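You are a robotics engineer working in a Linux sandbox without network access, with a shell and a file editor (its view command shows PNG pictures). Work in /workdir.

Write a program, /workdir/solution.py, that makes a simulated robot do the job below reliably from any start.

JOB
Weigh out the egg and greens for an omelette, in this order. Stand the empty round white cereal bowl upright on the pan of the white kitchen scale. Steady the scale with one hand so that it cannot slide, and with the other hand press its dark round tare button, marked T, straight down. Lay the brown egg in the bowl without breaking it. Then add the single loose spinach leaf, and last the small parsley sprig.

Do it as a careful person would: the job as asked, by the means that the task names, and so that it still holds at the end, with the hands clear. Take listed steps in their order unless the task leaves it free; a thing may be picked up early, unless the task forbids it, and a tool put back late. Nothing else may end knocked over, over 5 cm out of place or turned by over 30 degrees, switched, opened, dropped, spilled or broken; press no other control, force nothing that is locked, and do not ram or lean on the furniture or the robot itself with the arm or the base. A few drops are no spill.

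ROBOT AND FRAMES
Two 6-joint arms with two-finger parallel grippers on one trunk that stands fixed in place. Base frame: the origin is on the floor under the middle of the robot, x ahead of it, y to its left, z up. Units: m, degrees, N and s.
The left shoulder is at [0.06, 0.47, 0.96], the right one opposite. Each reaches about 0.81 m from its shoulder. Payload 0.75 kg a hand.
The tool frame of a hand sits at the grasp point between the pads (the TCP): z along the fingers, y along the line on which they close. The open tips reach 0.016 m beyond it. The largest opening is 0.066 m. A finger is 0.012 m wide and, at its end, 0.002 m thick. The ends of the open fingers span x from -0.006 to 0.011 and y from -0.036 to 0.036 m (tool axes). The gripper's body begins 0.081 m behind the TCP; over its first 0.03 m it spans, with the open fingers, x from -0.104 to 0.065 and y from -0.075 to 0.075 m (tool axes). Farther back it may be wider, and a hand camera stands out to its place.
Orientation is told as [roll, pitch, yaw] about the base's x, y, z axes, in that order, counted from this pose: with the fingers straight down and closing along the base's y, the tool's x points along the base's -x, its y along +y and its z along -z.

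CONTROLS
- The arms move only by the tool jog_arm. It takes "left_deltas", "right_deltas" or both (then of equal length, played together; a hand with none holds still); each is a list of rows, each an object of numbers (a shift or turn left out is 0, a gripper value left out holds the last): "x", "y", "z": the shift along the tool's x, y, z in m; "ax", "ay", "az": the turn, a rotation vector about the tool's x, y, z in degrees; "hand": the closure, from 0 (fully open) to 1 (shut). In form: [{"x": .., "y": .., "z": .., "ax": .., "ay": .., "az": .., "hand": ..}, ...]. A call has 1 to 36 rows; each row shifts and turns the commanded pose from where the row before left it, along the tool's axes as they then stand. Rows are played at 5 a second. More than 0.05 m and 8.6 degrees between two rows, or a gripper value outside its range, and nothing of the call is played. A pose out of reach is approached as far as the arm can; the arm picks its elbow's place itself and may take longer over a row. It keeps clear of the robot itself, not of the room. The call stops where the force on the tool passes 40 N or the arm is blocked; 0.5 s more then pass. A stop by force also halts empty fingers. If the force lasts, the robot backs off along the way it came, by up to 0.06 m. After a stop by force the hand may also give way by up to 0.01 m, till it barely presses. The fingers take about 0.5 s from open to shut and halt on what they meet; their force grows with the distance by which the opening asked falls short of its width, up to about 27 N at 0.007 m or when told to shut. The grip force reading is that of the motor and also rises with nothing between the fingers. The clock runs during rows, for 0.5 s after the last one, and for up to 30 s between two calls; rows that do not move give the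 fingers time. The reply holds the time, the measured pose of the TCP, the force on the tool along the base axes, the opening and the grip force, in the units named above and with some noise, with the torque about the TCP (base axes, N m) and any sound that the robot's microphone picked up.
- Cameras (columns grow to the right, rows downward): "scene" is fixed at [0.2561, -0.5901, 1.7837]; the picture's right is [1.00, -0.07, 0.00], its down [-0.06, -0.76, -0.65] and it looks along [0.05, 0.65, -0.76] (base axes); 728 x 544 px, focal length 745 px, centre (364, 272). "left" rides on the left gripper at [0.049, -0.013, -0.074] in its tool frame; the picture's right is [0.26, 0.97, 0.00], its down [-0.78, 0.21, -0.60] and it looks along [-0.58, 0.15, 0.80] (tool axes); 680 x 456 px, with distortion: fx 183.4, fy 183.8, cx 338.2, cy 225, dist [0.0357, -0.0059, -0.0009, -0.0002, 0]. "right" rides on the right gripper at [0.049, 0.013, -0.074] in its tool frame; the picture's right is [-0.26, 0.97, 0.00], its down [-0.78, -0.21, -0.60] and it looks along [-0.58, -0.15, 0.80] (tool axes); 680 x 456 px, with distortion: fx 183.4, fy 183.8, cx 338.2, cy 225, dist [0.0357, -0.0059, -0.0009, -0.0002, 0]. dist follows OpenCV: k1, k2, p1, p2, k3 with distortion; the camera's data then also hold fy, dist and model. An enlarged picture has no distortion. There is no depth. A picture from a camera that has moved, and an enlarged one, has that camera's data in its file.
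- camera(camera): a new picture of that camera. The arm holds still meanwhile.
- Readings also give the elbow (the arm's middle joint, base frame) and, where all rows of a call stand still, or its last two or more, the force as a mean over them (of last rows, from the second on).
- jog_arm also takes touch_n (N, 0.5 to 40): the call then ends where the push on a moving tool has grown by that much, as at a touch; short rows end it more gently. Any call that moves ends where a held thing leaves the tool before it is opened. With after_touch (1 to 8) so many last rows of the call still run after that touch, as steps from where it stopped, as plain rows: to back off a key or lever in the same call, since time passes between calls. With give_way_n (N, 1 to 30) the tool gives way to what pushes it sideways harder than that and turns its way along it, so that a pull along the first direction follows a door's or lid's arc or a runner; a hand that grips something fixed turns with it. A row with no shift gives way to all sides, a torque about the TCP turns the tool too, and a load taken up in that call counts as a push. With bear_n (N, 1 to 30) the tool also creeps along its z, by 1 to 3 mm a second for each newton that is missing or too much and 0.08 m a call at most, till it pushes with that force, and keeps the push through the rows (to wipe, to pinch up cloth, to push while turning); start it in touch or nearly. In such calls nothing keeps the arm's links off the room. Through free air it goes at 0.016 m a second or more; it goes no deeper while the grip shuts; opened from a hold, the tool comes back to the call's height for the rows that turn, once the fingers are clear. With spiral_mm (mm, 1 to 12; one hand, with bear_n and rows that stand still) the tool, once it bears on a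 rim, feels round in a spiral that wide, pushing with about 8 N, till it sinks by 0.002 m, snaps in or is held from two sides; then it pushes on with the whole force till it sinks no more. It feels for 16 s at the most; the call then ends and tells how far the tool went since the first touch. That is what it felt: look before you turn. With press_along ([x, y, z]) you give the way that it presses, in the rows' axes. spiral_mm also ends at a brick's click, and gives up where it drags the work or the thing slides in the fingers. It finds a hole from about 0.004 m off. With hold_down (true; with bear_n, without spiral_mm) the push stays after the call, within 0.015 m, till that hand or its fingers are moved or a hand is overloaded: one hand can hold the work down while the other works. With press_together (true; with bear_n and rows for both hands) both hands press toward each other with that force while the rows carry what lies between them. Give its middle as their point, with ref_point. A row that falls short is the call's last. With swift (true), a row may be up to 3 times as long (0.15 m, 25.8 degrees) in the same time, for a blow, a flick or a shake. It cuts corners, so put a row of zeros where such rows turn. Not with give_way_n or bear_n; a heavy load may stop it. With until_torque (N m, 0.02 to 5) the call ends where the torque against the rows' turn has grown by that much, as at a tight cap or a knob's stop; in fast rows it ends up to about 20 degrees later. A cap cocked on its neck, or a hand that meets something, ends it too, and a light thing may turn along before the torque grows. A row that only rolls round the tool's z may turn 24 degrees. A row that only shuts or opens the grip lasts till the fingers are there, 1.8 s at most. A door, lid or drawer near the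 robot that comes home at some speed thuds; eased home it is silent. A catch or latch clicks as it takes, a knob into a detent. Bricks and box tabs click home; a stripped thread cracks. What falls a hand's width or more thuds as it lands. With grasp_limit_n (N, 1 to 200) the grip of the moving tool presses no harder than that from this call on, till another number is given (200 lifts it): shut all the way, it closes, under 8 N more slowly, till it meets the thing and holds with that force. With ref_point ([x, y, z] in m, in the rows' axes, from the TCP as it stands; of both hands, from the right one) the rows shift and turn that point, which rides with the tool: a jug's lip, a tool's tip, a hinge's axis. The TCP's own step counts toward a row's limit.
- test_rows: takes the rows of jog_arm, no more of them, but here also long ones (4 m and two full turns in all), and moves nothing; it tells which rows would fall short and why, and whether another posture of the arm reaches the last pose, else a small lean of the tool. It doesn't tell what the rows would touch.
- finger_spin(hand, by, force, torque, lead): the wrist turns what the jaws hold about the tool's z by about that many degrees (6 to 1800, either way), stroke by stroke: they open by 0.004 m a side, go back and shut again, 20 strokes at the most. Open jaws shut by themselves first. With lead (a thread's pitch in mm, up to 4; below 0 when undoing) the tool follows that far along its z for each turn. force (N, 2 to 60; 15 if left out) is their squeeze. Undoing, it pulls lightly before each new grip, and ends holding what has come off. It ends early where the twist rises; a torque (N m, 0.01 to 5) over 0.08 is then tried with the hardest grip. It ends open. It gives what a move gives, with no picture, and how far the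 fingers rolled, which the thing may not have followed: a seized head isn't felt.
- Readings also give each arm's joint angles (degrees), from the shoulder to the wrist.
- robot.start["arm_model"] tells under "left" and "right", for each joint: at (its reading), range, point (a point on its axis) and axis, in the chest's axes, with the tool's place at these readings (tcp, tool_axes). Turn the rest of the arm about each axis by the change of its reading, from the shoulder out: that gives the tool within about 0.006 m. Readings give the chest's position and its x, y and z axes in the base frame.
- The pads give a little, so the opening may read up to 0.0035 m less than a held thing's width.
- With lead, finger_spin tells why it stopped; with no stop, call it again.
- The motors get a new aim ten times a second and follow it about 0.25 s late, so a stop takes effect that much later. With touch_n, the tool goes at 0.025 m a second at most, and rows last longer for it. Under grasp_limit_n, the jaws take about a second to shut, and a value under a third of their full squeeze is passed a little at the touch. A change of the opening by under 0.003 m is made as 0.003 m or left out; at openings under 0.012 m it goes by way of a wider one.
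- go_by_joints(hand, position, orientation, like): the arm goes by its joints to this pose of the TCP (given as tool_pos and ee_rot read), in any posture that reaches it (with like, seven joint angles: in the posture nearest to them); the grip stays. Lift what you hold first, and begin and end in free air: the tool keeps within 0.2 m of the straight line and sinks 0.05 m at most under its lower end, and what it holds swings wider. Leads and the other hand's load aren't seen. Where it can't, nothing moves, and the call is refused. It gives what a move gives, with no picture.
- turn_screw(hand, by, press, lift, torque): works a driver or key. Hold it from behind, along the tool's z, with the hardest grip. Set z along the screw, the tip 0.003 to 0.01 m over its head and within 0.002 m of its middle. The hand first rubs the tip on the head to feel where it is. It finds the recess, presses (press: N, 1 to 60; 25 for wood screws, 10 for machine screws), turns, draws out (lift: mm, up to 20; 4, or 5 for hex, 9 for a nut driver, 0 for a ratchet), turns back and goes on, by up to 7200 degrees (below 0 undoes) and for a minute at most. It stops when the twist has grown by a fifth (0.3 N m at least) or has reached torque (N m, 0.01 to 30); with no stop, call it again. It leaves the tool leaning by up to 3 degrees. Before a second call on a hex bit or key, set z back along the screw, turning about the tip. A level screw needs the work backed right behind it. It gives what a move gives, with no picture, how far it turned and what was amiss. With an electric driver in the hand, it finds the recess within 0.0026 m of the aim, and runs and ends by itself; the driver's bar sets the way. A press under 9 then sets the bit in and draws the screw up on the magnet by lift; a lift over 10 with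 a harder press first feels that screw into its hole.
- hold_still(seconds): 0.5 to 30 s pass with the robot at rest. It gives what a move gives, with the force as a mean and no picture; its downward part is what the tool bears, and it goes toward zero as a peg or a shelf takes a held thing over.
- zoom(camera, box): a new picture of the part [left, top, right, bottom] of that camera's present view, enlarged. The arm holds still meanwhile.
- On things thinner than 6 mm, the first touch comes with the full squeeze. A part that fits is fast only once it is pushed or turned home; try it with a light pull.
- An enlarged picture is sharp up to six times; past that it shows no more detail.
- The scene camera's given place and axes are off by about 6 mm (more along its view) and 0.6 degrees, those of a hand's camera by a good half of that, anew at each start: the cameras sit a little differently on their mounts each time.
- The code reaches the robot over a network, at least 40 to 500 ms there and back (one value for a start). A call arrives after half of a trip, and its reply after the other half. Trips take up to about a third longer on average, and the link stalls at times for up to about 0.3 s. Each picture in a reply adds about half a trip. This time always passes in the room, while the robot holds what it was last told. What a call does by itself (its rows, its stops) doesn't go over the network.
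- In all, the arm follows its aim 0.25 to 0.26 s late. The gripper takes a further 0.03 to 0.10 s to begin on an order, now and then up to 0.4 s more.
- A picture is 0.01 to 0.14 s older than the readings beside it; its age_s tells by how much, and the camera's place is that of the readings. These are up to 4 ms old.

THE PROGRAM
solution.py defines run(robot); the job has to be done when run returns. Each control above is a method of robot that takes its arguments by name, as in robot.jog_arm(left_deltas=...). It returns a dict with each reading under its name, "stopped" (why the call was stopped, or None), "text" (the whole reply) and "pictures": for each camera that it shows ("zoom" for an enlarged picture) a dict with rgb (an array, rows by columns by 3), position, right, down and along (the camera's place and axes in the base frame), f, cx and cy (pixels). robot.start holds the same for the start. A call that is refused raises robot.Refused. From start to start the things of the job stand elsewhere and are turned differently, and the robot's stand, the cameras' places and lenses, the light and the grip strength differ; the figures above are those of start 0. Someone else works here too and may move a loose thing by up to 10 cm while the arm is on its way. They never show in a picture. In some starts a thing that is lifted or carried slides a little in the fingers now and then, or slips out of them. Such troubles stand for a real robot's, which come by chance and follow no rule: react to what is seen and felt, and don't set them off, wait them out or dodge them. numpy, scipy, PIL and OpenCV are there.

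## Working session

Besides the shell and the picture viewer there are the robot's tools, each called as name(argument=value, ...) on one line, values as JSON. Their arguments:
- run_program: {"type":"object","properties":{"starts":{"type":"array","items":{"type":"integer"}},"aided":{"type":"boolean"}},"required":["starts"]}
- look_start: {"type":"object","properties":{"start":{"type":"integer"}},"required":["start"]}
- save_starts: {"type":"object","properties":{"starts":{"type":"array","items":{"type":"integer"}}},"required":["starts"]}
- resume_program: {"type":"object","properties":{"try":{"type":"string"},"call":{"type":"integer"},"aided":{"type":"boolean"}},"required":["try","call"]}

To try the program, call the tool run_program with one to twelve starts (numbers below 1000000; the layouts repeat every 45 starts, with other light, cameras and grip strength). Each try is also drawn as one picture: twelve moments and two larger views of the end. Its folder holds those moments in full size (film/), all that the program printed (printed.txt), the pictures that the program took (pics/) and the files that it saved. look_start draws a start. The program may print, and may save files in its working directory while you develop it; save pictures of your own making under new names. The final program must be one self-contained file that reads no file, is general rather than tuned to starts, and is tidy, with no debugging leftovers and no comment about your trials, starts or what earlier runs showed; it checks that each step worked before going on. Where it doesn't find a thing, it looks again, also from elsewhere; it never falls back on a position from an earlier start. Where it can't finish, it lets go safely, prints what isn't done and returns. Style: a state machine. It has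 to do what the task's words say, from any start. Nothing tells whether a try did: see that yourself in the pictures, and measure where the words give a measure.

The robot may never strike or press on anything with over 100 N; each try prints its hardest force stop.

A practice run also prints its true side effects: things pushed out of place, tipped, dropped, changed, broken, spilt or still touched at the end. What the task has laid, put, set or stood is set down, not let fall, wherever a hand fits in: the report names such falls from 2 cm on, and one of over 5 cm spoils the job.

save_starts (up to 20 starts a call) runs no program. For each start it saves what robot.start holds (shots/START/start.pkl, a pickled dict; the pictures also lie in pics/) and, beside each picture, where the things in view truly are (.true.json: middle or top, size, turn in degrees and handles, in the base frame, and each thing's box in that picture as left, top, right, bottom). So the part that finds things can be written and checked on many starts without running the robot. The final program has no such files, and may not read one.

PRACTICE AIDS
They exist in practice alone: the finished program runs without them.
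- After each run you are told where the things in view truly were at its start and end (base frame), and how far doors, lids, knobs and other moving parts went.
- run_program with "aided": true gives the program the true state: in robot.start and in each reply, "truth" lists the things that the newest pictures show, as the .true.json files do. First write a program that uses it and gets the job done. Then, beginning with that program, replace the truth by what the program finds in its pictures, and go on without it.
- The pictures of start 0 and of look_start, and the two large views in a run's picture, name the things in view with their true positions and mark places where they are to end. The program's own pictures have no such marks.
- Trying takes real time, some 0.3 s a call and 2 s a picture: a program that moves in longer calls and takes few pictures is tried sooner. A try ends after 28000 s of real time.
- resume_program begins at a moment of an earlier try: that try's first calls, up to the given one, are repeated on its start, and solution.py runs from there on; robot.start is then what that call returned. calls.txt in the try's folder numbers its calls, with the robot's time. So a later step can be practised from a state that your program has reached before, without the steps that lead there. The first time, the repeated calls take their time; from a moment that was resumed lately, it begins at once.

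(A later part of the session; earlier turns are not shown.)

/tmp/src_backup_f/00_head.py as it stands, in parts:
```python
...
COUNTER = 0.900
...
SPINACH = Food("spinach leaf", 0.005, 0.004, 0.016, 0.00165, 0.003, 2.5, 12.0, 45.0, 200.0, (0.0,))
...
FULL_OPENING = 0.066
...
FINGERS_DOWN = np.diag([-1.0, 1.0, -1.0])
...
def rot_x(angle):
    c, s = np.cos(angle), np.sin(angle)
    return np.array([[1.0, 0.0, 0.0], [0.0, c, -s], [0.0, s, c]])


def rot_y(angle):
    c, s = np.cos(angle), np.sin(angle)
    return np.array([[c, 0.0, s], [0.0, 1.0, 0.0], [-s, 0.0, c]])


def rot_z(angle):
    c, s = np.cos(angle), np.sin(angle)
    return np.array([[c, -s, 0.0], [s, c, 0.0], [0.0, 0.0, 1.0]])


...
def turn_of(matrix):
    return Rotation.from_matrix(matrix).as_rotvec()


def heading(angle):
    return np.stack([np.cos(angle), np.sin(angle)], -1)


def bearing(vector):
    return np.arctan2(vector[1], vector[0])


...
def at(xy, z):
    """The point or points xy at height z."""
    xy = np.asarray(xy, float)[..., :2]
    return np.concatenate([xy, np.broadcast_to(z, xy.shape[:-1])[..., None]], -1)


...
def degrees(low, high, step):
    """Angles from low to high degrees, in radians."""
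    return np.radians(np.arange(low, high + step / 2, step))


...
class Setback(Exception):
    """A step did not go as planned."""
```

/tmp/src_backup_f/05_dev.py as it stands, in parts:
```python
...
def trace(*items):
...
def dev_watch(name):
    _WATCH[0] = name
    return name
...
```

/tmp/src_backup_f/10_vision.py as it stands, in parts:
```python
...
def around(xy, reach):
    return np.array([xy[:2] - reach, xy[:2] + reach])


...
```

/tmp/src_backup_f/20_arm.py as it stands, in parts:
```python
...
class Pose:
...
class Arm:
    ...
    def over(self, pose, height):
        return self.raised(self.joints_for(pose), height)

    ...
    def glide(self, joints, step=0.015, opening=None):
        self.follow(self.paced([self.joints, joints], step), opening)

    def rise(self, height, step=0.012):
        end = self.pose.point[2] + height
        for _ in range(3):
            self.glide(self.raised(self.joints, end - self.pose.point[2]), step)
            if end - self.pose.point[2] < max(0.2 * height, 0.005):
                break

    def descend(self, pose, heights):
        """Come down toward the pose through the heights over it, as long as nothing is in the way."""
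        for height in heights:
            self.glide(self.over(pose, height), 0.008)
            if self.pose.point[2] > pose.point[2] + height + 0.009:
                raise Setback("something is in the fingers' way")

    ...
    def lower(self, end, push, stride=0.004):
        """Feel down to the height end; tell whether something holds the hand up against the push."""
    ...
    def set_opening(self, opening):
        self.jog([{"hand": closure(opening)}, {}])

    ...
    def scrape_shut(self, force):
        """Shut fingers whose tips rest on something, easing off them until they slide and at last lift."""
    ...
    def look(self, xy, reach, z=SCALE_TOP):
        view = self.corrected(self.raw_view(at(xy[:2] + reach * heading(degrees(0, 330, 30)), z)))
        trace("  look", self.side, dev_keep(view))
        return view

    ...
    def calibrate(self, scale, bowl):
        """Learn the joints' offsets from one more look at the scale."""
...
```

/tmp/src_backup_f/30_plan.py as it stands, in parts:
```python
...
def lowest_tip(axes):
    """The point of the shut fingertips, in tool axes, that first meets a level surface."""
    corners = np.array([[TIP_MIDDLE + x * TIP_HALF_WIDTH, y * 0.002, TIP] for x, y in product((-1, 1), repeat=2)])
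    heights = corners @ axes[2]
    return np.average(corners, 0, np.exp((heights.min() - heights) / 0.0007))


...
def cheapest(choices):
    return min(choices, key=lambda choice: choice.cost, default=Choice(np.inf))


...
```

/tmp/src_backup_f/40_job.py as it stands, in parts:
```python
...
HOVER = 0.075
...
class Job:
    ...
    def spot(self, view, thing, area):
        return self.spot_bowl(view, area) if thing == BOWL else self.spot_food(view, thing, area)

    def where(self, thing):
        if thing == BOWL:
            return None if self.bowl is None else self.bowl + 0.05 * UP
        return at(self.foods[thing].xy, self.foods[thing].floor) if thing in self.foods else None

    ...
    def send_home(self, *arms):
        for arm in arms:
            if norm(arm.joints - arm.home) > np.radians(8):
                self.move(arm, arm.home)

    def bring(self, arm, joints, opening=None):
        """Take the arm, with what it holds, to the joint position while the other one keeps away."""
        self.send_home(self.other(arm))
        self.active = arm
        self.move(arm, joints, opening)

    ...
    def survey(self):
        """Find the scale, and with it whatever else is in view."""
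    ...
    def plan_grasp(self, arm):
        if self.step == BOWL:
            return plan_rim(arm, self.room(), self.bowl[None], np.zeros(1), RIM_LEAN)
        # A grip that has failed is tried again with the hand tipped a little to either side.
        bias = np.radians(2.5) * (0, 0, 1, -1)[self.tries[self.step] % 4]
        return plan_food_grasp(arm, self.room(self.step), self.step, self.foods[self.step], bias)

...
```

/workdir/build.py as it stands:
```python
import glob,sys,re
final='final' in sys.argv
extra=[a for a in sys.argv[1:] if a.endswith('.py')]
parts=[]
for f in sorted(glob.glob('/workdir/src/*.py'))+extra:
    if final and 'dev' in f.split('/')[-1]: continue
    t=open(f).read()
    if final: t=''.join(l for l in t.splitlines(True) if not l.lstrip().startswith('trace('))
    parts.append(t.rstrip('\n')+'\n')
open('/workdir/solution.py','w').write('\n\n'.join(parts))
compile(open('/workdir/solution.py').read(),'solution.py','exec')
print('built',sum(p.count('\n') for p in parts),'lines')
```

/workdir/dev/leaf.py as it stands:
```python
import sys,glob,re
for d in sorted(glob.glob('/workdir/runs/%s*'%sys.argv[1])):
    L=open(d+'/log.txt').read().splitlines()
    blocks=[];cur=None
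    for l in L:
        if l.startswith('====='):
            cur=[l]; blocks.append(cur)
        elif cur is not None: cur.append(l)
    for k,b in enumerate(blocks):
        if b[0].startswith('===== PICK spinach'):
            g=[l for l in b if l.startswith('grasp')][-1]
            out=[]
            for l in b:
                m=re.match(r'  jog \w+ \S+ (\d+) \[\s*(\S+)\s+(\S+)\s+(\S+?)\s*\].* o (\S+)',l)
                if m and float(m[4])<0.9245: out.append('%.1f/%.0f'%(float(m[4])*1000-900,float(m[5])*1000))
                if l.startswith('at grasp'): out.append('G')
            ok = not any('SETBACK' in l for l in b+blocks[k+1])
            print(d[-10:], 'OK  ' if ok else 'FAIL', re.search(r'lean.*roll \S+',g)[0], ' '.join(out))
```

```bash
cd /workdir && python3 dev/leaf.py 044 | cut -c1-200; cat dev/e10.py; cat dev/e8.py; grep -E "^calibrate" runs/044_start237/log.txt | cut -c1-200
```

```text
4_start237 OK   lean 0 L 0.459 roll -7 23.7/63 19.2/63 17.2/63 17.2/63 17.2/63 G 17.0/63 16.8/41 16.8/41 16.9/39 17.0/39 17.4/39 17.6/39 17.7/39
4_start237 OK   lean 8 L 0.561 roll 8 23.8/63 22.5/63 17.3/63 17.3/63 17.2/63 G 17.4/63 17.3/40 17.3/40 17.4/40 17.5/40 17.1/40 17.2/40 17.2/40 19.2/40
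4_start238 FAIL lean 8 L 0.483 roll -3 23.8/66 18.6/66 17.6/66 17.4/66 17.4/66 G 17.5/66 17.5/40 17.6/40 17.8/40 17.8/40 18.2/40
4_start238 FAIL lean 8 L 0.484 roll 1 23.4/62 21.1/62 17.4/62 17.3/62 17.3/62 G 17.4/62 17.7/40 17.6/40 17.7/40 17.9/40
4_start238 FAIL lean 2 L 0.505 roll 11 24.3/63 18.6/63 17.1/63 17.0/63 G 17.2/63 18.1/39
4_start238 FAIL lean 2 L 0.506 roll 10 19.5/63 16.9/63 16.8/63 16.7/63 G 16.9/63 17.2/38
4_start238 OK   lean 0 L 0.505 roll 9 20.7/62 19.1/62 15.7/62 15.7/62 15.6/62 G 15.7/62 15.8/49 15.8/41 15.8/40 15.8/40 15.8/40 15.7/40 15.8/40 16.2/40
EXP = [(25, o) for o in (0, 4, -4, 8, 2, -2, 6, -6, 10)] + [(35, o) for o in (0, 4, -4, 8, 2, -2, 6)]
def run(robot):
    job = Job(robot); job.survey(); job.calibrate()
    food = job.step = SPINACH; dev_watch(food.name)
    job.look()
    def truth():
        r = [t for t in robot.hold_still(seconds=0.5)["truth"] if t["name"] == food.name]
        return r[0] if r else dict(centre=[0, 0, 0], tilt=-1, yaw=0)
    for lean, off in EXP:
       stage = 0
       try:
        grasp = cheapest(map(job.plan_grasp, job.arms)); arm = grasp.arm
        def leaned(grasp):
            pose = grasp.pose; seen = job.foods[food]
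            facing = bearing(-pose.axes[:2, 0])
            sign = 1 if heading(facing) @ heading(arm.outward(seen.xy)) > 0 else -1
            axes = rot_z(facing) @ rot_y(-sign * np.radians(lean)) @ FINGERS_DOWN
            out = sign * heading(facing)
            return Pose(at(seen.xy + off / 1000 * out, COUNTER) - axes @ lowest_tip(axes), axes), out, sign
        pose, out, sign = leaned(grasp)
        job.bring(arm, arm.over(pose, HOVER), FULL_OPENING)
        place = job.where(food); job.spot(arm.look(place, 0.09, place[2]), food, around(place, 0.09))
        grasp = job.plan_grasp(arm); t0 = truth(); pose, out, sign = leaned(grasp); seen = job.foods[food]
        arm.glide(arm.over(pose, 0.045), opening=grasp.opening)
        arm.descend(pose, (0.032, 0.021, 0.010))
        arm.lower(pose.point[2] - 0.025, 0.006); z0 = arm.pose.point[2]; err = (arm.pose.point - pose.point) * 1000
        view = arm.look(seen.xy, 0.06, COUNTER)
        corner = arm.pose.carry(lowest_tip(arm.pose.axes))
        near = find_food(view, food, around(seen.xy, 0.06), corner[2], 0.0005)
        stalk = np.sign((seen.outline - seen.xy) @ out).mean(), ((seen.outline - seen.xy) @ out).max() + ((seen.outline - seen.xy) @ out).min()
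        arm.scrape_shut(food.squeeze)
        o = arm.opening; ts = [truth()]
        try:
            arm.rise(0.016, 0.006); ts.append(truth()); stage = 1
            if ts[-1]["centre"][2] - t0["centre"][2] < 0.006: raise Setback("not lifted")
            here = arm.joints.copy()
            arm.glide(arm.raised(here, 0.03) + np.array([0.08, 0, 0, 0, 0, 0.3]), 0.018); stage += 1
            arm.glide(here, 0.018)
            ts.append(truth()); stage = 9
        except Setback: pass
        trace("RESULT", lean, off, "OK  " if stage == 9 else "FAIL", stage, "by hover %.1f" % ((corner[:2] - seen.xy) @ out * 1000), "by near", near and "%.1f" % ((corner[:2] - near.xy) @ out * 1000), "dz %.1f" % err[2], "open %.1f->%.1f" % (o * 1000, arm.opening * 1000), "tilts", [t["tilt"] for t in ts], "moved %.1f" % ((np.array(ts[0]["centre"]) - t0["centre"])[:2] @ out * 1000), "sign", sign, "stalk %.0f" % (stalk[1] * 1000))
        if stage == 9: arm.lower(z0 + 0.003, 0.005)
        arm.set_opening(0.06); arm.rise(0.06)
       except Setback as e:
        trace("RESULT", lean, off, "FAIL", e, "by hover %.1f" % ((corner[:2] - seen.xy) @ out * 1000), "by near", near and "%.1f" % ((corner[:2] - near.xy) @ out * 1000)); arm.set_opening(0.06); arm.rise(0.06)
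       if stage < 9: job.look()
def run(robot):
    job = Job(robot); job.survey(); job.calibrate()
    food = job.step = SPINACH; dev_watch(food.name)
    job.look()
    def truth():
        r = [t for t in robot.hold_still(seconds=0.5)["truth"] if t["name"] == food.name]
        return r[0] if r else dict(centre=[0, 0, 0], tilt=-1, yaw=0)
    for lean, share in EXP:
       stage = 0
       try:
        grasp = cheapest(map(job.plan_grasp, job.arms)); arm = grasp.arm
        job.bring(arm, arm.over(grasp.pose, HOVER), FULL_OPENING)
        place = job.where(food); job.spot(arm.look(place, 0.09, place[2]), food, around(place, 0.09))
        grasp = job.plan_grasp(arm); t0 = truth(); pose = grasp.pose
        tip = pose.carry([TIP_MIDDLE, 0, TIP])
        sign = 1 if -pose.axes[:2, 0] @ heading(arm.outward(tip)) > 0 else -1
        axes = pose.axes @ rot_y(-sign * np.radians(lean))
        low = lowest_tip(axes); ref = np.array([TIP_MIDDLE, 0, TIP]) * (1 - share) + share * low
        point = tip - axes @ ref; point[2] = tip[2] - (axes @ low)[2]
        pose = Pose(point, axes)
        arm.glide(arm.over(pose, 0.06), opening=grasp.opening)
        arm.glide(arm.over(pose, 0.04))
        arm.descend(pose, (0.025, 0.012))
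        arm.lower(pose.point[2] - 0.025, 0.006); z0 = arm.pose.point[2]; err = (arm.pose.point - pose.point) * 1000
        arm.scrape_shut(food.squeeze)
        o = arm.opening; ts = [truth()]
        try:
            arm.rise(0.016, 0.006); ts.append(truth()); stage = 1
            if ts[-1]["centre"][2] - t0["centre"][2] < 0.006: raise Setback("not lifted")
            here = arm.joints.copy()
            arm.glide(arm.raised(here, 0.03) + np.array([0.08, 0, 0, 0, 0, 0.3]), 0.018); stage += 1
            arm.glide(here, 0.018)
            ts.append(truth()); stage = 9
        except Setback: pass
        trace("RESULT", lean, share, "OK  " if stage == 9 else "FAIL", stage, "err", err.round(1), "open %.1f->%.1f" % (o * 1000, arm.opening * 1000), "tilts", [t["tilt"] for t in ts], "yaw", t0["yaw"], ts[0]["yaw"], "out %.2f" % (axes[:2, 2] @ heading(arm.outward(tip))))
        if stage == 9: arm.lower(z0 + 0.003, 0.005)
        arm.set_opening(0.06); arm.rise(0.06)
       except Setback as e:
        trace("RESULT", lean, share, e); arm.set_opening(0.06); arm.rise(0.06)
       if stage < 9: job.look()
    job.send_home(*job.arms)
EXP = [(lean, share) for lean in (15, 25, 35) for share in (1.0, 0.0, 0.6)]
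calibrate right 3.2460 [ 2.3 -0.8  1.  -3.1 -2.   1.1] [-12.1017   4.2209]
calibrate right 3.9582 [ 1.8 -0.6  0.9 -2.8 -2.3  0.7] [-16.2034   5.0429]
calibrate left 3.1073 [-1.  -1.4  1.8  2.  -1.  -1. ] [-13.4719   7.263 ]
calibrate left 5.0986 [-0.6 -1.3  2.3  1.9 -2.  -0.8] [-17.3421   8.7507]
```

```bash
cd /workdir && grep -n "def find_food" -B60 -A75 src/10_vision.py | sed -n 1,150p
```

```text
96-        dark = (self.value < 0.45) & (self.colour < 0.15) & self.seen
97-        labels, count = ndimage.label(dark)
98-        large = np.bincount(labels.ravel(), minlength=count + 1) * self.step ** 2 > 0.0007
99-        large[labels[morph(~self.seen, cv2.MORPH_DILATE, 1)]] = True
100-        large[0] = False
101-        return morph(large[labels], cv2.MORPH_DILATE, 0.002 / self.step)
102-
103-    def pick(self, image, xy, outside=0.0):
104-        return sample(image.astype(np.float32), (np.asarray(xy) - self.origin) / self.step, outside)
105-
106-
107-def around(xy, reach):
108-    return np.array([xy[:2] - reach, xy[:2] + reach])
109-
110-
111-# ---------------------------------------------------------------- finding the food
112-
113-@dataclass
114-class Sighting:
115-    xy: np.ndarray
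116-    angle: float        # direction of its longer side
117-    length: float
118-    width: float
119-    whole: bool         # nothing hides a part of it
120-    outline: np.ndarray  # points that it covers, stalk included
121-    balls: np.ndarray    # middles and radii of balls that fill it
122-    floor: float         # height of what it lies on
123-
124-    def moved(self, xy, angle, floor):
125-        """The same thing turned by the angle and laid elsewhere."""
126-        spin = rot_z(angle)[:2, :2].T
127-        balls = np.c_[(self.balls[:, :2] - self.xy) @ spin + xy, self.balls[:, 2:] + [floor - self.floor, 0.0]]
128-        return replace(self, xy=xy, angle=self.angle + angle, outline=(self.outline - self.xy) @ spin + xy,
129-                       balls=balls, floor=floor)
130-
131-
132-def fill_with_balls(plan, mask, thickest):
133-    depth = ndimage.distance_transform_edt(mask)[mask] * plan.step
134-    points, balls = plan.xy[mask], []
135-    while len(points) and len(balls) < 24:
136-        k = np.argmax(depth)
137-        radius = np.clip(depth[k], 0.003, thickest)
138-        balls.append([*points[k], plan.z, radius])
139-        left = norm(points - points[k]) > radius + 0.005
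140-        points, depth = points[left], depth[left]
141-    return np.array(balls)
142-
143-
144-def food_mask(plan, food):
145-    coloured = plan.colour > 0.19
146-    if food is EGG:
147-        return ndimage.binary_fill_holes(coloured & (plan.greenness < -0.03) & (plan.greenness > -0.36))
148-    green = (plan.colour > 0.24) & (plan.greenness > -0.01) & (plan.value > 0.1)
149-    core = morph(green, cv2.MORPH_ERODE, 0.002 / plan.step).astype(np.float32)
150-    # In light and in shade, spinach is a yellower green than parsley, whose stalk is told by its thinness.
151-    red_share, green_share = (blur(core * plan.rgb[..., k], 0.004 / plan.step) for k in (0, 1))
152-    spinach = (green_share > 0.005) & (red_share > 0.79 * green_share)
153-    return green & (spinach if food is SPINACH else ~(spinach & morph(green, cv2.MORPH_OPEN, 0.0035 / plan.step)))
154-
155-
156:def find_food(view, food, area, floor=COUNTER, step=0.001):
157-    """The best match for the food within the area, taken to lie at height floor, or None."""
158-    plan = Plan(view, area, floor + food.middle, step)
159-    mask = food_mask(plan, food)
160-    solid = morph(morph(mask, cv2.MORPH_CLOSE, 0.0015 / step), cv2.MORPH_OPEN, 0.004 / step)
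161-    groups, count = ndimage.label(morph(solid, cv2.MORPH_DILATE, (0.006 if food is PARSLEY else 0.001) / step))
162-    best, least = None, np.inf
163-    for label in range(1, count + 1):
164-        blob = solid & (groups == label)
165-        body = plan.xy[blob]
166-        xy = body.mean(0)
167-        # Seen at a slant, the thing's height stretches its outline along the line of sight.
168-        slant = (xy - view.position[:2]) / (view.position[2] - plan.z)
169-        stretch = food.half_height ** 2 / 4 * np.outer(slant, slant)
170-        spread = np.cov(body.T)
171-        variances, directions = np.linalg.eigh(spread - stretch)
172-        width, length = 4 * np.sqrt(np.maximum(variances, 1e-6))
173-        expected = food.area * np.sqrt(1 + np.pi * food.half_height ** 2 / food.area * (slant @ slant))
174-        share = len(body) * step ** 2 / expected
175-        if not 0.25 < share < 1.9 or length > (0.115 if food is PARSLEY else 0.085):
176-            continue
177-        near = morph(blob, cv2.MORPH_DILATE, 0.003 / step)
178-        rim = morph(blob, cv2.MORPH_DILATE, 0.012 / step) & ~morph(blob, cv2.MORPH_DILATE, 0.005 / step)
179-        edge = np.ones_like(blob)
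180-        edge[1:-1, 1:-1] = plan.hidden[1:-1, 1:-1]
181-        cut = np.count_nonzero(near & edge) * step ** 2 > 2e-5
182-        misfit = abs(np.log(share)) + 3 * np.mean(mask[rim]) + 0.2 * cut
183-        if misfit < min(least, 1.7):
184-            parts, _ = ndimage.label(morph(mask, cv2.MORPH_DILATE, 0.002 / step))
185-            outline = blob | mask & np.isin(parts, parts[blob & mask])
186-            best, least = Sighting(xy, bearing(directions[:, 1]), length, width, share > 0.6 and not cut,
187-                                   plan.xy[outline], fill_with_balls(plan, outline, food.half_height), floor), misfit
188-    return best
189-
190-
191-# ---------------------------------------------------------------- finding the bowl
192-
193-def rim_strength(plan, centres, radii):
194-    """How much the circles with these centres and radii look like the bright rim."""
195-    spokes = heading(np.linspace(0, 2 * np.pi, 120, endpoint=False))
196-    light = blur(np.log(plan.light + 0.05), 0.0007 / plan.step)
197-    covered = morph(plan.hidden | (plan.colour > 0.2), cv2.MORPH_DILATE, 0.003 / plan.step)
198-    circles = centres[:, None] + radii[:, None, None] * spokes
199-    inner, top, outer = (plan.pick(light, circles + offset * spokes) for offset in (-0.004, 0.0, 0.004))
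200-    seen = plan.pick(covered, circles, 1.0) < 0.5
201-    ridge = 0.6 * np.tanh((top - inner) / 0.035) + 0.4 * np.tanh((top - outer) / 0.035)
202-    return (ridge * seen).sum(1) / np.maximum(seen.sum(1), 70)
203-
204-
205-def find_bowl(view, area, floor=COUNTER):
206-    """The middle of the upright bowl within the area and the strength of the match, or None."""
207-    z, step = floor + BOWL_HEIGHT, 0.0015
208-    plan = Plan(view, [area[0] - 0.085, area[1] + 0.085], z, step)
209-    light = np.log(plan.light + 0.05)
210-    fine = blur(light, 0.8) - blur(light, 3.0)
211-    slope = cv2.Sobel(fine, cv2.CV_32F, 1, 0) + 1j * cv2.Sobel(fine, cv2.CV_32F, 0, 1)
212-    size = np.abs(slope) + 1e-6
213-    weight = size / (size + 0.04) * ~morph(plan.hidden | (plan.colour > 0.2), cv2.MORPH_DILATE, 2)
214-    offsets = np.arange(-54, 55) * step
215-    spoke = offsets[None, :] + 1j * offsets[:, None] + 1e-9
216-    inner, outer = (np.exp(-0.5 * ((np.abs(spoke) - r) / 0.0013) ** 2)
217-                    for r in (RIM_RADIUS - 0.002, RIM_RADIUS + 0.002))
218-    votes = 0.0
219-    for power, ring in ((1, inner - 0.5 * outer), (2, 0.5 * (inner + outer))):
220-        field, kernel = weight * (slope / size) ** power, ring * (spoke / np.abs(spoke)) ** power
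221-        for part in (np.real, np.imag):
222-            votes = votes + cv2.filter2D(part(field).astype(np.float32), -1, part(kernel).astype(np.float32),
223-                                         borderType=cv2.BORDER_CONSTANT)
224-    votes[np.any((plan.xy < area[0]) | (plan.xy > area[1]), -1)] = 0
225-    peaks = (votes == ndimage.maximum_filter(votes, 15)) & (votes > 0.6 * votes.max()) & (votes > 0)
226-    # From close by, a small error in the camera's height changes the rim's apparent size.
227-    shifts = np.arange(-0.004, 0.0041, 0.0008)
228-    fits = np.array(list(product(shifts, shifts, RIM_RADIUS + np.arange(-0.0045, 0.005, 0.0015))))
229-    best = None
230-    for xy in plan.xy[peaks][np.argsort(-votes[peaks])[:3]]:
231-        strengths = rim_strength(Plan(view, around(xy, 0.095), z, 0.0007), xy + fits[:, :2], fits[:, 2])
```

```bash
cd /workdir && cat > dev/e11.py <<'E'
EXP = [(lean, tilt, off, 2.5) for lean in (0, 7.5) for off in (0, 4, -4) for tilt in (0, 2.5, -2.5)] + [(7.5, 0, 0, 3.5), (7.5, 0, 0, 5), (-7.5, 0, 0, 2.5), (0, 0, 0, 5)]
def run(robot):
    job = Job(robot); job.survey(); job.calibrate()
    food = job.step = SPINACH; dev_watch(food.name)
    job.look()
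    def truth():
        r = [t for t in robot.hold_still(seconds=0.5)["truth"] if t["name"] == food.name]
        return r[0] if r else dict(centre=[0, 0, 0], tilt=-1, yaw=0)
    first = True
    for lean, tilt, off, force in EXP:
       stage = 0
       try:
        grasp = cheapest(map(job.plan_grasp, job.arms)); arm = grasp.arm
        def leaned(grasp):
            seen = job.foods[food]
            facing = seen.angle + np.pi * (heading(seen.angle) @ heading(bearing(-grasp.pose.axes[:2, 0])) < 0)
            axes = rot_z(facing) @ rot_x(np.radians(tilt)) @ rot_y(-np.radians(lean)) @ FINGERS_DOWN
            out = heading(facing)
            point = at(seen.xy + off / 1000 * out, COUNTER) - axes @ lowest_tip(axes) - 0.006 * at(axes[:, 2], 0.0)
            point[2] += 0.001 + 0.03 * abs(np.radians(tilt))
            return Pose(point, axes), out
        pose, out = leaned(grasp)
        job.bring(arm, arm.over(pose, HOVER), FULL_OPENING)
        place = job.where(food); job.spot(arm.look(place, 0.09, place[2]), food, around(place, 0.09))
        grasp = job.plan_grasp(arm); t0 = truth(); pose, out = leaned(grasp); seen = job.foods[food]
        if first: trace("TRUTH", t0); first = False
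        arm.glide(arm.over(pose, 0.045), opening=grasp.opening)
        arm.descend(pose, (0.032, 0.021, 0.010))
        arm.lower(pose.point[2] - 0.025, 0.006); z0 = arm.pose.point[2]; err = (arm.pose.point - pose.point) * 1000
        aerr = np.degrees(turn_of(pose.axes.T @ arm.pose.axes))
        stalk = ((seen.outline - seen.xy) @ out).max() + ((seen.outline - seen.xy) @ out).min()
        arm.scrape_shut(force)
        o = arm.opening; z1 = arm.pose.point[2]; ts = [truth()]; aerr2 = np.degrees(turn_of(pose.axes.T @ arm.pose.axes))
        try:
            arm.rise(0.02, 0.008); ts.append(truth()); stage = 1
            if ts[-1]["centre"][2] - t0["centre"][2] < 0.006: raise Setback("not lifted")
            stage = 9
        except Setback: pass
        trace("RESULT", lean, tilt, off, force, "OK  " if stage == 9 else "FAIL", stage, "along %.1f" % (err[:2] @ out), "z0 %.1f up %.1f" % (z0 * 1000 - 900, (z1 - z0) * 1000), "aerr", aerr.round(1), aerr2.round(1), "open %.1f" % (o * 1000), "tilts", [t["tilt"] for t in ts], "yaw", t0["yaw"], "facing %.0f" % np.degrees(bearing(out)), "stalk %.0f" % (stalk * 1000))
        if stage == 9: arm.lower(z0 + 0.002, 0.005)
        arm.set_opening(0.06); arm.rise(0.06)
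       except Setback as e:
        trace("RESULT", lean, tilt, off, force, "FAIL", e); arm.set_opening(0.06); arm.rise(0.06)
       if stage < 9: job.look()
    job.send_home(*job.arms)
E
python3 build.py dev/e11.py
```

```text
built 2083 lines
```

run_program(starts=[238,237,202], aided=true)

```text
start 238: the program ran to its end; ended at 671 s after 562 calls; force stops 0; side effects: none; picture: runs/045_start238/film.png
truly, at the start (base frame, m): cereal bowl middle [0.45, 0.202, 0.934], turned -7.0 degrees; kitchen scale pan top [0.471, -0.048, 0.918], turned 180.0 degrees; kitchen scale middle [0.471, -0.03, 0.909], turned 180.0 degrees; kitchen scale tare button middle [0.416, 0.056, 0.919], slid to -0.0 (shut 0.0, open 0.002); egg middle [0.299, -0.203, 0.919], turned -22.0 degrees; spinach leaf middle [0.318, -0.077, 0.904], turned -102.0 degrees; parsley sprig middle [0.296, 0.261, 0.921], turned 171.0 degrees; top right island drawer middle [0.477, 0.07, 0.779], slid to 0.0 (shut 0.0, open 0.475)
truly, at the end (base frame, m): cereal bowl middle [0.45, 0.202, 0.934], turned -7.0 degrees; kitchen scale pan top [0.471, -0.048, 0.918], turned -180.0 degrees; kitchen scale middle [0.471, -0.03, 0.909], turned -180.0 degrees; kitchen scale tare button middle [0.416, 0.056, 0.919], slid to -0.0 (shut 0.0, open 0.002); egg middle [0.299, -0.203, 0.919], turned -22.0 degrees; spinach leaf middle [0.351, -0.063, 0.904], turned -79.0 degrees; parsley sprig middle [0.296, 0.261, 0.921], turned 171.0 degrees; square dinner plate middle [0.659, 0.503, 0.914], turned -83.0 degrees
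truly, parts that move: kitchen scale tare button slides from 0 (shut) to 2 (open) mm: -0 at the start, -0 to -0 on the way, -0 at the end; top right island drawer slides from 0 (shut) to 475 (open) mm: 0 at the start, 0 to 0 on the way, 0 at the end; dial turns from 0 (shut) to 355 (open) degrees: 0 at the start, 0 to 0 on the way, 0 at the end; second right island drawer slides from 0 (shut) to 475 (open) mm: 0 at the start, 0 to 0 on the way, 0 at the end

start 237: the program ran to its end; ended at 990 s after 712 calls; force stops 0; side effects: none; picture: runs/045_start237/film.png
truly, at the start (base frame, m): cereal bowl middle [0.426, 0.329, 0.934], turned 23.0 degrees; kitchen scale pan top [0.564, 0.067, 0.918], turned -91.0 degrees; kitchen scale middle [0.546, 0.067, 0.909], turned -91.0 degrees; kitchen scale tare button middle [0.459, 0.013, 0.919], slid to -0.0 (shut 0.0, open 0.002); egg middle [0.504, -0.144, 0.919], turned -146.0 degrees; spinach leaf middle [0.361, -0.159, 0.904], turned 55.0 degrees; parsley sprig middle [0.37, 0.102, 0.921], turned -112.0 degrees
truly, at the end (base frame, m): cereal bowl middle [0.426, 0.329, 0.934], turned 23.0 degrees; kitchen scale pan top [0.564, 0.067, 0.918], turned -91.0 degrees; kitchen scale middle [0.546, 0.067, 0.909], turned -91.0 degrees; kitchen scale tare button middle [0.459, 0.013, 0.919], slid to -0.0 (shut 0.0, open 0.002); egg middle [0.504, -0.144, 0.919], turned -146.0 degrees; spinach leaf middle [0.352, -0.168, 0.904], turned 77.0 degrees; parsley sprig middle [0.37, 0.102, 0.921], turned -112.0 degrees
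truly, parts that move: kitchen scale tare button slides from 0 (shut) to 2 (open) mm: -0 at the start, -0 to -0 on the way, -0 at the end; top right island drawer slides from 0 (shut) to 475 (open) mm: 0 at the start, 0 to 0 on the way, 0 at the end; dial turns from 0 (shut) to 355 (open) degrees: 0 at the start, 0 to 0 on the way, 0 at the end; second right island drawer slides from 0 (shut) to 475 (open) mm: 0 at the start, 0 to 0 on the way, 0 at the end

start 202: the program ran to its end; ended at 773 s after 631 calls; force stops 0; side effects: none; picture: runs/045_start202/film.png
truly, at the start (base frame, m): cereal bowl middle [0.399, 0.29, 0.934], turned 19.0 degrees; kitchen scale pan top [0.512, -0.042, 0.918], turned -83.0 degrees; kitchen scale middle [0.494, -0.044, 0.909], turned -83.0 degrees; kitchen scale tare button middle [0.415, -0.109, 0.919], slid to -0.0 (shut 0.0, open 0.002); egg middle [0.42, -0.207, 0.919], turned -132.0 degrees; spinach leaf middle [0.298, -0.116, 0.904], turned 63.0 degrees; parsley sprig middle [0.284, 0.008, 0.921], turned -4.0 degrees; top right island drawer middle [0.477, -0.03, 0.779], slid to 0.0 (shut 0.0, open 0.475)
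truly, at the end (base frame, m): cereal bowl middle [0.399, 0.29, 0.934], turned 19.0 degrees; kitchen scale pan top [0.512, -0.042, 0.918], turned -83.0 degrees; kitchen scale middle [0.494, -0.044, 0.909], turned -83.0 degrees; kitchen scale tare button middle [0.415, -0.109, 0.919], slid to -0.0 (shut 0.0, open 0.002); egg middle [0.42, -0.207, 0.919], turned -132.0 degrees; spinach leaf middle [0.275, -0.116, 0.904], turned 81.0 degrees; parsley sprig middle [0.284, 0.008, 0.921], turned -4.0 degrees; china garlic spoon middle [0.585, 0.595, 0.916], turned -59.0 degrees; square dinner plate middle [0.659, 0.403, 0.914], turned -83.0 degrees; china salt spoon middle [0.635, 0.619, 0.916], turned -57.0 degrees
truly, parts that move: kitchen scale tare button slides from 0 (shut) to 2 (open) mm: -0 at the start, -0 to -0 on the way, -0 at the end; top right island drawer slides from 0 (shut) to 475 (open) mm: 0 at the start, 0 to 0 on the way, 0 at the end; dial turns from 0 (shut) to 355 (open) degrees: 0 at the start, 0 to 0 on the way, 0 at the end; second right island drawer slides from 0 (shut) to 475 (open) mm: 0 at the start, 0 to 0 on the way, 0 at the end
```

```bash
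cd /workdir && for d in runs/045_*; do echo $d; grep -E "^RESULT|^TRUTH" $d/log.txt | cut -c1-330; done
```

```text
runs/045_start202
TRUTH {'name': 'spinach leaf', 'centre': [0.298, -0.116, 0.904], 'size': [0.063, 0.042, 0.008], 'yaw': 63.0, 'tilt': 10, 'foot_top_z': [0.894, 0.913]}
RESULT 0 0 0 2.5000 OK   9 along -2.0 z0 15.7 up 1.3 aerr [ 0.2  0.9 -0.1] [0.1 0.8 0.2] open 39.2 tilts [10, 7] yaw 63.0000 facing 58 stalk -6
RESULT 0 2.5000 0 2.5000 FAIL 0 along -1.1 z0 17.1 up 0.9 aerr [ 0.1 -0.   0.4] [-0.1  0.1  0.1] open 37.0 tilts [2] yaw 64.0000 facing 59 stalk -5
RESULT 0 -2.5000 0 2.5000 OK   9 along -2.8 z0 16.5 up 0.6 aerr [-0.2  0.8 -0. ] [-0.   0.9 -0. ] open 39.2 tilts [8, 5] yaw 65.0000 facing 60 stalk -5
RESULT 0 0 4 2.5000 OK   9 along -0.9 z0 15.6 up 1.8 aerr [0.3 0.1 0.1] [0.2 0.  0.2] open 39.2 tilts [10, 8] yaw 64.0000 facing 60 stalk -6
RESULT 0 2.5000 4 2.5000 FAIL 0 along -3.4 z0 17.4 up 0.7 aerr [ 0.1  0.8 -0.1] [ 0.   0.6 -0.1] open 37.7 tilts [7] yaw 66.0000 facing 61 stalk -5
RESULT 0 -2.5000 4 2.5000 FAIL 0 along 1.3 z0 16.3 up 1.5 aerr [0.  0.6 0.1] [-0.2  0.4  0.1] open 37.4 tilts [9] yaw 69.0000 facing 66 stalk -6
RESULT 0 0 -4 2.5000 OK   9 along 3.0 z0 15.7 up 0.6 aerr [ 0.1 -0.4  0.1] [ 0.2 -0.3  0. ] open 39.2 tilts [10, 8] yaw 69.0000 facing 64 stalk -5
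RESULT 0 2.5000 -4 2.5000 FAIL 1 along -1.2 z0 17.5 up 4.9 aerr [-0.5  0.3  0.2] [-0.3 -0.1 -0.1] open 0.0 tilts [2, 10] yaw 70.0000 facing 65 stalk -5
RESULT 0 -2.5000 -4 2.5000 OK   9 along -2.0 z0 16.0 up 1.2 aerr [-0.1  0.8  0.2] [-0.1  0.8  0.1] open 39.6 tilts [10, 7] yaw 71.0000 facing 66 stalk -6
RESULT 7.5000 0 0 2.5000 OK   9 along -1.6 z0 16.5 up 1.1 aerr [-0.3  0.3  0.3] [-0.3  0.3  0.2] open 39.6 tilts [9, 7] yaw 71.0000 facing 67 stalk -5
RESULT 7.5000 2.5000 0 2.5000 FAIL 0 along 1.2 z0 18.1 up 0.8 aerr [-0.1  0.2  0.1] [-0.3 -0.1  0.1] open 35.2 tilts [9] yaw 71.0000 facing 64 stalk -6
RESULT 7.5000 -2.5000 0 2.5000 OK   9 along -1.1 z0 17.2 up 2.5 aerr [-0.3  0.1 -0.1] [-0.2 -0.2  0.2] open 39.2 tilts [9, 7] yaw 70.0000 facing 67 stalk -6
RESULT 7.5000 0 4 2.5000 FAIL 0 along 2.0 z0 16.9 up 0.5 aerr [0.  0.6 0.2] [-0.1  0.1  0. ] open 37.4 tilts [12] yaw 70.0000 facing 65 stalk -5
RESULT 7.5000 2.5000 4 2.5000 FAIL the right arm was stopped in row 1 (right hand): the held thing left the tool
RESULT 7.5000 -2.5000 4 2.5000 OK   9 along 0.0 z0 17.3 up 2.2 aerr [-0.  -0.3 -0. ] [-0.1 -0.3 -0. ] open 38.9 tilts [10, 7] yaw 71.0000 facing 67 stalk -5
RESULT 7.5000 0 -4 2.5000 OK   9 along -1.1 z0 16.6 up 0.9 aerr [-0.2  0.3 -0.1] [-0.4  0.2 -0.2] open 40.0 tilts [10, 7] yaw 72.0000 facing 67 stalk -5
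RESULT 7.5000 2.5000 -4 2.5000 FAIL 0 along 1.0 z0 18.0 up 0.7 aerr [-0.1  0.3  0.2] [-0.3 -0.1  0. ] open 38.1 tilts [1] yaw 72.0000 facing 66 stalk -5
RESULT 7.5000 -2.5000 -4 2.5000 OK   9 along -0.0 z0 17.4 up 1.7 aerr [-0.1 -0.  -0. ] [ 0.1 -0.1 -0.6] open 39.2 tilts [9, 6] yaw 73.0000 facing 68 stalk -5
RESULT 7.5000 0 0 3.5000 FAIL 0 along 2.5 z0 16.5 up 0.9 aerr [-0.   0.5  0.1] [0.1 0.4 0.3] open 37.4 tilts [11] yaw 71.0000 facing 67 stalk -5
RESULT 7.5000 0 0 5 OK   9 along -1.0 z0 16.4 up 0.6 aerr [ 0.3 -0.   0.1] [ 0.2  0.1 -0.1] open 39.6 tilts [10, 7] yaw 72.0000 facing 67 stalk -5
RESULT -7.5000 0 0 2.5000 FAIL 0 along 2.9 z0 15.9 up 0.5 aerr [ 0.  -0.   0.5] [-0.3 -0.2  0.4] open 39.2 tilts [10] yaw 77.0000 facing 73 stalk -5
RESULT 0 0 0 5 FAIL 0 along 2.7 z0 16.1 up 0.6 aerr [-0.3  0.4 -0. ] [-0.5  0.1  0. ] open 38.9 tilts [11] yaw 79.0000 facing 74 stalk -6
runs/045_start237
TRUTH {'name': 'spinach leaf', 'centre': [0.361, -0.159, 0.904], 'size': [0.063, 0.042, 0.008], 'yaw': 55.0, 'tilt': 10, 'foot_top_z': [0.894, 0.913]}
RESULT 0 0 0 2.5000 OK   9 along -1.5 z0 16.2 up 0.5 aerr [0.4 0.4 0.1] [ 0.5  0.3 -0.2] open 40.4 tilts [10, 7] yaw 55.0000 facing 52 stalk -5
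RESULT 0 2.5000 0 2.5000 FAIL 0 along 1.1 z0 17.7 up 0.8 aerr [-0.   0.1  0.4] [-0.2  0.1  0.4] open 38.0 tilts [11] yaw 56.0000 facing 53 stalk -6
RESULT 0 -2.5000 0 2.5000 OK   9 along -1.1 z0 17.2 up 0.7 aerr [0.  0.1 0.2] [0.1 0.2 0.1] open 39.8 tilts [6, 3] yaw 59.0000 facing 57 stalk -6
RESULT 0 0 4 2.5000 OK   9 along -2.5 z0 16.2 up 1.2 aerr [-0.2  0.4 -0. ] [-0.1  0.3  0.1] open 39.8 tilts [10, 7] yaw 59.0000 facing 57 stalk -6
RESULT 0 2.5000 4 2.5000 FAIL the right arm was stopped in row 1 (right hand): the held thing left the tool
RESULT 0 -2.5000 4 2.5000 OK   9 along -1.2 z0 17.2 up 2.2 aerr [-0.4  0.7 -0.2] [-0.2  0.2 -0. ] open 39.8 tilts [9, 7] yaw 65.0000 facing 63 stalk -5
RESULT 0 0 -4 2.5000 OK   9 along 0.2 z0 16.4 up 2.1 aerr [-0.2  0.2  0.1] [-0.3  0.1 -0.2] open 39.4 tilts [10, 8] yaw 65.0000 facing 61 stalk -6
RESULT 0 2.5000 -4 2.5000 OK   9 along -0.2 z0 17.3 up 4.5 aerr [0.1 0.1 0.3] [ 0.2 -0.6  0.2] open 39.6 tilts [4, 3] yaw 64.0000 facing 60 stalk -6
RESULT 0 -2.5000 -4 2.5000 OK   9 along 1.0 z0 17.4 up 3.1 aerr [-0.5  0.3 -0.1] [-0.2 -0.3 -0.2] open 40.4 tilts [9, 7] yaw 66.0000 facing 64 stalk -6
RESULT 0 -2.5000 -4 2.5000 FAIL the right arm was stopped in row 1 (right hand): the held thing left the tool
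RESULT 7.5000 0 0 2.5000 OK   9 along -1.6 z0 16.9 up 5.0 aerr [-0.1  0.3  0.3] [-0.  -0.5  0.3] open 39.8 tilts [9, 7] yaw 70.0000 facing 69 stalk -6
RESULT 7.5000 2.5000 0 2.5000 FAIL 0 along -0.0 z0 18.5 up 0.6 aerr [-0.2 -0.2 -0. ] [-0.1 -0.1  0.2] open 38.4 tilts [11] yaw 71.0000 facing 68 stalk -5
RESULT 7.5000 -2.5000 0 2.5000 OK   9 along 0.5 z0 18.0 up 0.9 aerr [-0.4  0.6  0.2] [-0.4  0.3  0.4] open 39.8 tilts [10, 8] yaw 73.0000 facing 70 stalk -5
RESULT 7.5000 0 4 2.5000 OK   9 along 1.4 z0 16.9 up 0.6 aerr [0.2 0.2 0.1] [ 0.1 -0.1 -0.3] open 38.8 tilts [10, 8] yaw 73.0000 facing 71 stalk -5
RESULT 7.5000 2.5000 4 2.5000 FAIL 0 along 0.6 z0 18.5 up 0.7 aerr [-0.3  0.3  0. ] [-0.3  0.2  0.2] open 35.6 tilts [10] yaw 73.0000 facing 70 stalk -5
RESULT 7.5000 -2.5000 4 2.5000 OK   9 along -1.3 z0 18.2 up 1.6 aerr [-0.2  0.8 -0.3] [-0.1  0.5 -0.5] open 39.2 tilts [9, 7] yaw 74.0000 facing 72 stalk -5
RESULT 7.5000 0 -4 2.5000 OK   9 along 1.2 z0 16.8 up 0.8 aerr [ 0.2 -0.1 -0. ] [ 0.1  0.2 -0. ] open 39.8 tilts [9, 8] yaw 74.0000 facing 71 stalk -5
RESULT 7.5000 2.5000 -4 2.5000 OK   9 along 0.8 z0 18.1 up 3.4 aerr [ 0.2  0.1 -0.7] [ 0.3 -0.2 -0.9] open 39.2 tilts [9, 7] yaw 74.0000 facing 70 stalk -5
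RESULT 7.5000 -2.5000 -4 2.5000 OK   9 along -1.3 z0 18.1 up 2.5 aerr [-0.2 -0.2 -0.1] [ 0.1 -0.3  0.3] open 40.0 tilts [7, 5] yaw 75.0000 facing 73 stalk -6
RESULT 7.5000 0 0 3.5000 OK   9 along 0.9 z0 16.9 up 0.7 aerr [-0.1  0.1  0.2] [-0.2  0.2  0.2] open 39.8 tilts [10, 8] yaw 74.0000 facing 72 stalk -5
RESULT 7.5000 0 0 5 OK   9 along 0.8 z0 17.0 up 1.0 aerr [ 0.2  0.4 -0.1] [ 0.2  0.3 -0.1] open 38.8 tilts [9, 7] yaw 75.0000 facing 72 stalk -5
RESULT -7.5000 0 0 2.5000 OK   9 along 1.3 z0 16.7 up 1.9 aerr [-0.3  0.5  0.1] [-0.2 -0.  -0.1] open 40.0 tilts [9, 7] yaw 75.0000 facing 72 stalk -5
RESULT 0 0 0 5 OK   9 along -0.5 z0 15.8 up 1.1 aerr [ 0.1 -0.1  0.2] [ 0.2 -0.1  0.1] open 39.4 tilts [9, 8] yaw 76.0000 facing 74 stalk -6
runs/045_start238
TRUTH {'name': 'spinach leaf', 'centre': [0.318, -0.077, 0.904], 'size': [0.063, 0.042, 0.008], 'yaw': -102.0, 'tilt': 10, 'foot_top_z': [0.894, 0.913]}
RESULT 0 0 0 2.5000 OK   9 along -1.2 z0 16.0 up 0.5 aerr [ 0.  -0.3 -0.3] [ 0.  -0.1 -0.4] open 38.5 tilts [10, 12] yaw -102.0000 facing 71 stalk 6
RESULT 0 2.5000 0 2.5000 OK   9 along 1.7 z0 17.4 up 0.8 aerr [ 0.2  0.3 -0. ] [ 0.   0.4 -0.1] open 39.8 tilts [9, 11] yaw -101.0000 facing 72 stalk 6
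RESULT 0 -2.5000 0 2.5000 FAIL 0 along 0.6 z0 17.3 up 1.1 aerr [ 0.1  0.1 -0.4] [ 0.2  0.  -0.4] open 38.5 tilts [5] yaw -89.0000 facing 82 stalk 5
RESULT 0 0 4 2.5000 OK   9 along -2.0 z0 16.1 up 0.5 aerr [0.1 0.6 0. ] [ 0.1  0.7 -0.1] open 39.3 tilts [10, 12] yaw -87.0000 facing 86 stalk 6
RESULT 0 2.5000 4 2.5000 FAIL 0 along -0.5 z0 17.7 up 0.6 aerr [-0.4  0.1  0. ] [-0.2  0.1 -0.1] open 39.3 tilts [4] yaw -87.0000 facing 87 stalk 6
RESULT 0 -2.5000 4 2.5000 FAIL 0 along -0.7 z0 16.6 up 0.6 aerr [-0.6  0.  -0.4] [-0.6  0.1 -0.4] open 39.0 tilts [10] yaw -85.0000 facing 88 stalk 6
RESULT 0 0 -4 2.5000 OK   9 along -1.1 z0 16.4 up 0.6 aerr [-0.4  0.4 -0.7] [-0.8  0.8 -0.7] open 39.8 tilts [10, 11] yaw -81.0000 facing 93 stalk 6
RESULT 0 2.5000 -4 2.5000 FAIL 0 along -0.6 z0 17.2 up 0.9 aerr [ 0.2  0.1 -0.3] [ 0.1  0.2 -0.4] open 38.2 tilts [10] yaw -80.0000 facing 94 stalk 6
RESULT 0 -2.5000 -4 2.5000 FAIL 0 along -0.6 z0 16.8 up 1.1 aerr [-0.2 -0.  -0.1] [ 0.1  0.2 -0.2] open 38.2 tilts [11] yaw -80.0000 facing 93 stalk 6
RESULT 7.5000 0 0 2.5000 FAIL 0 along -0.9 z0 17.1 up 1.8 aerr [ 0.1  0.5 -0.3] [-0.   0.5 -0.6] open 38.7 tilts [10] yaw -78.0000 facing 95 stalk 6
RESULT 7.5000 2.5000 0 2.5000 FAIL 1 along -2.6 z0 18.8 up 0.8 aerr [-0.3  0.4 -0.2] [-0.3  0.5 -0.2] open 33.8 tilts [8, 10] yaw -77.0000 facing 97 stalk 6
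RESULT 7.5000 -2.5000 0 2.5000 FAIL 0 along -0.4 z0 18.2 up 0.8 aerr [0.  0.  0.3] [-0.2  0.4 -0.1] open 38.7 tilts [6] yaw -78.0000 facing 95 stalk 5
RESULT 7.5000 0 4 2.5000 FAIL 0 along 0.0 z0 17.2 up 1.7 aerr [-0.   0.   0.4] [0.1 0.2 0.5] open 39.0 tilts [10] yaw -80.0000 facing 93 stalk 6
RESULT 7.5000 2.5000 4 2.5000 FAIL 0 along -1.5 z0 18.8 up 0.9 aerr [ 0.  -0.1  0.2] [ 0.5 -0.2  0.4] open 38.2 tilts [11] yaw -79.0000 facing 94 stalk 6
RESULT 7.5000 -2.5000 4 2.5000 FAIL 0 along -1.5 z0 17.8 up 1.1 aerr [-0.1  0.6  0.1] [-0.1  0.6  0.1] open 38.5 tilts [6] yaw -78.0000 facing 94 stalk 6
RESULT 7.5000 0 -4 2.5000 FAIL the right arm was stopped in row 1 (right hand): the held thing left the tool
RESULT 7.5000 2.5000 -4 2.5000 FAIL 1 along -0.1 z0 21.3 up 1.6 aerr [ 0.2  0.2 -0.1] [ 0.1 -0.1 -0.3] open 0.0 tilts [9, 10] yaw -77.0000 facing 96 stalk 6
RESULT 7.5000 -2.5000 -4 2.5000 FAIL 0 along 1.9 z0 18.9 up 1.9 aerr [ 0.3 -0.1 -0.5] [ 0.6 -0.2 -0.9] open 27.6 tilts [9] yaw -77.0000 facing 96 stalk 6
RESULT 7.5000 0 0 3.5000 FAIL 1 along 1.5 z0 34.8 up 2.0 aerr [ 1.2 -1.6 -0.4] [ 1.1 -1.6 -0.6] open 0.8 tilts [10, 10] yaw -79.0000 facing 93 stalk 6
RESULT 7.5000 0 0 5 FAIL 1 along 0.0 z0 34.6 up 0.7 aerr [ 1.2 -1.3 -0.2] [ 1.  -1.1 -0.4] open 0.0 tilts [10, 10] yaw -79.0000 facing 94 stalk 6
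RESULT -7.5000 0 0 2.5000 FAIL 1 along -0.3 z0 33.1 up 3.7 aerr [ 1.7 -0.8  0.3] [ 1.2 -1.   0.2] open 0.0 tilts [10, 10] yaw -79.0000 facing 94 stalk 6
RESULT 0 0 0 5 FAIL 1 along 1.0 z0 33.5 up 1.5 aerr [ 1.2 -1.5  0.2] [ 1.2 -1.7  0.5] open 0.0 tilts [10, 10] yaw -79.0000 facing 94 stalk 6
```

```bash
cd /workdir
sed -e '1d' dev/e11.py > /tmp/body.py && python3 - <<'E'
b=open('/tmp/body.py').read()
b=b.replace("""            axes = rot_z(facing) @ rot_x(np.radians(tilt)) @ rot_y(-np.radians(lean)) @ FINGERS_DOWN
            out = heading(facing)
            point = at(seen.xy + off / 1000 * out, COUNTER)""","""            out = heading(facing)
            s = np.sign(((seen.outline - seen.xy) @ out).max() + ((seen.outline - seen.xy) @ out).min())
            axes = rot_z(facing) @ rot_x(np.radians(s * tilt)) @ rot_y(-np.radians(s * lean)) @ FINGERS_DOWN
            point = at(seen.xy + s * off / 1000 * out, COUNTER)""")
head="""EXP = [(0, tilt, 0, 2.5) for tilt in (0, 1, -1, 2, -2)] + [(lean, tilt, off, 2.5) for lean in (7.5, -7.5) for off in (0, 5, -5) for tilt in (0, 1)] + [(lean, 0, off, 2.5) for lean in (15, -15) for off in (0, 4, -4)] + [(0, 0, 6, 2.5), (0, 0, -6, 2.5)]
import random
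random.shuffle(EXP)
"""
open('/workdir/dev/e12.py','w').write(head+b)
E
python3 build.py dev/e12.py
cat > dev/leafmap.py <<'E'
import sys,glob,collections
T=collections.defaultdict(list)
for run in sys.argv[1:]:
  for d in sorted(glob.glob('/workdir/runs/%s_*'%run)):
    for l in open(d+'/log.txt'):
        if not l.startswith('RESULT'): continue
        p=l.split(); key=tuple(float(x) for x in p[1:5])
        bad=False
        if 'z0' in p: bad=float(p[p.index('z0')+1])>23
        T[key].append('-' if bad else ('O' if p[5]=='OK' else 'x'))
for k in sorted(T): print('lean %5.1f tilt %4.1f off %3.0f F %.1f'%k, ''.join(T[k]), '%d/%d'%(T[k].count('O'),len(T[k])-T[k].count('-')))
E
```

```text
built 2086 lines
```

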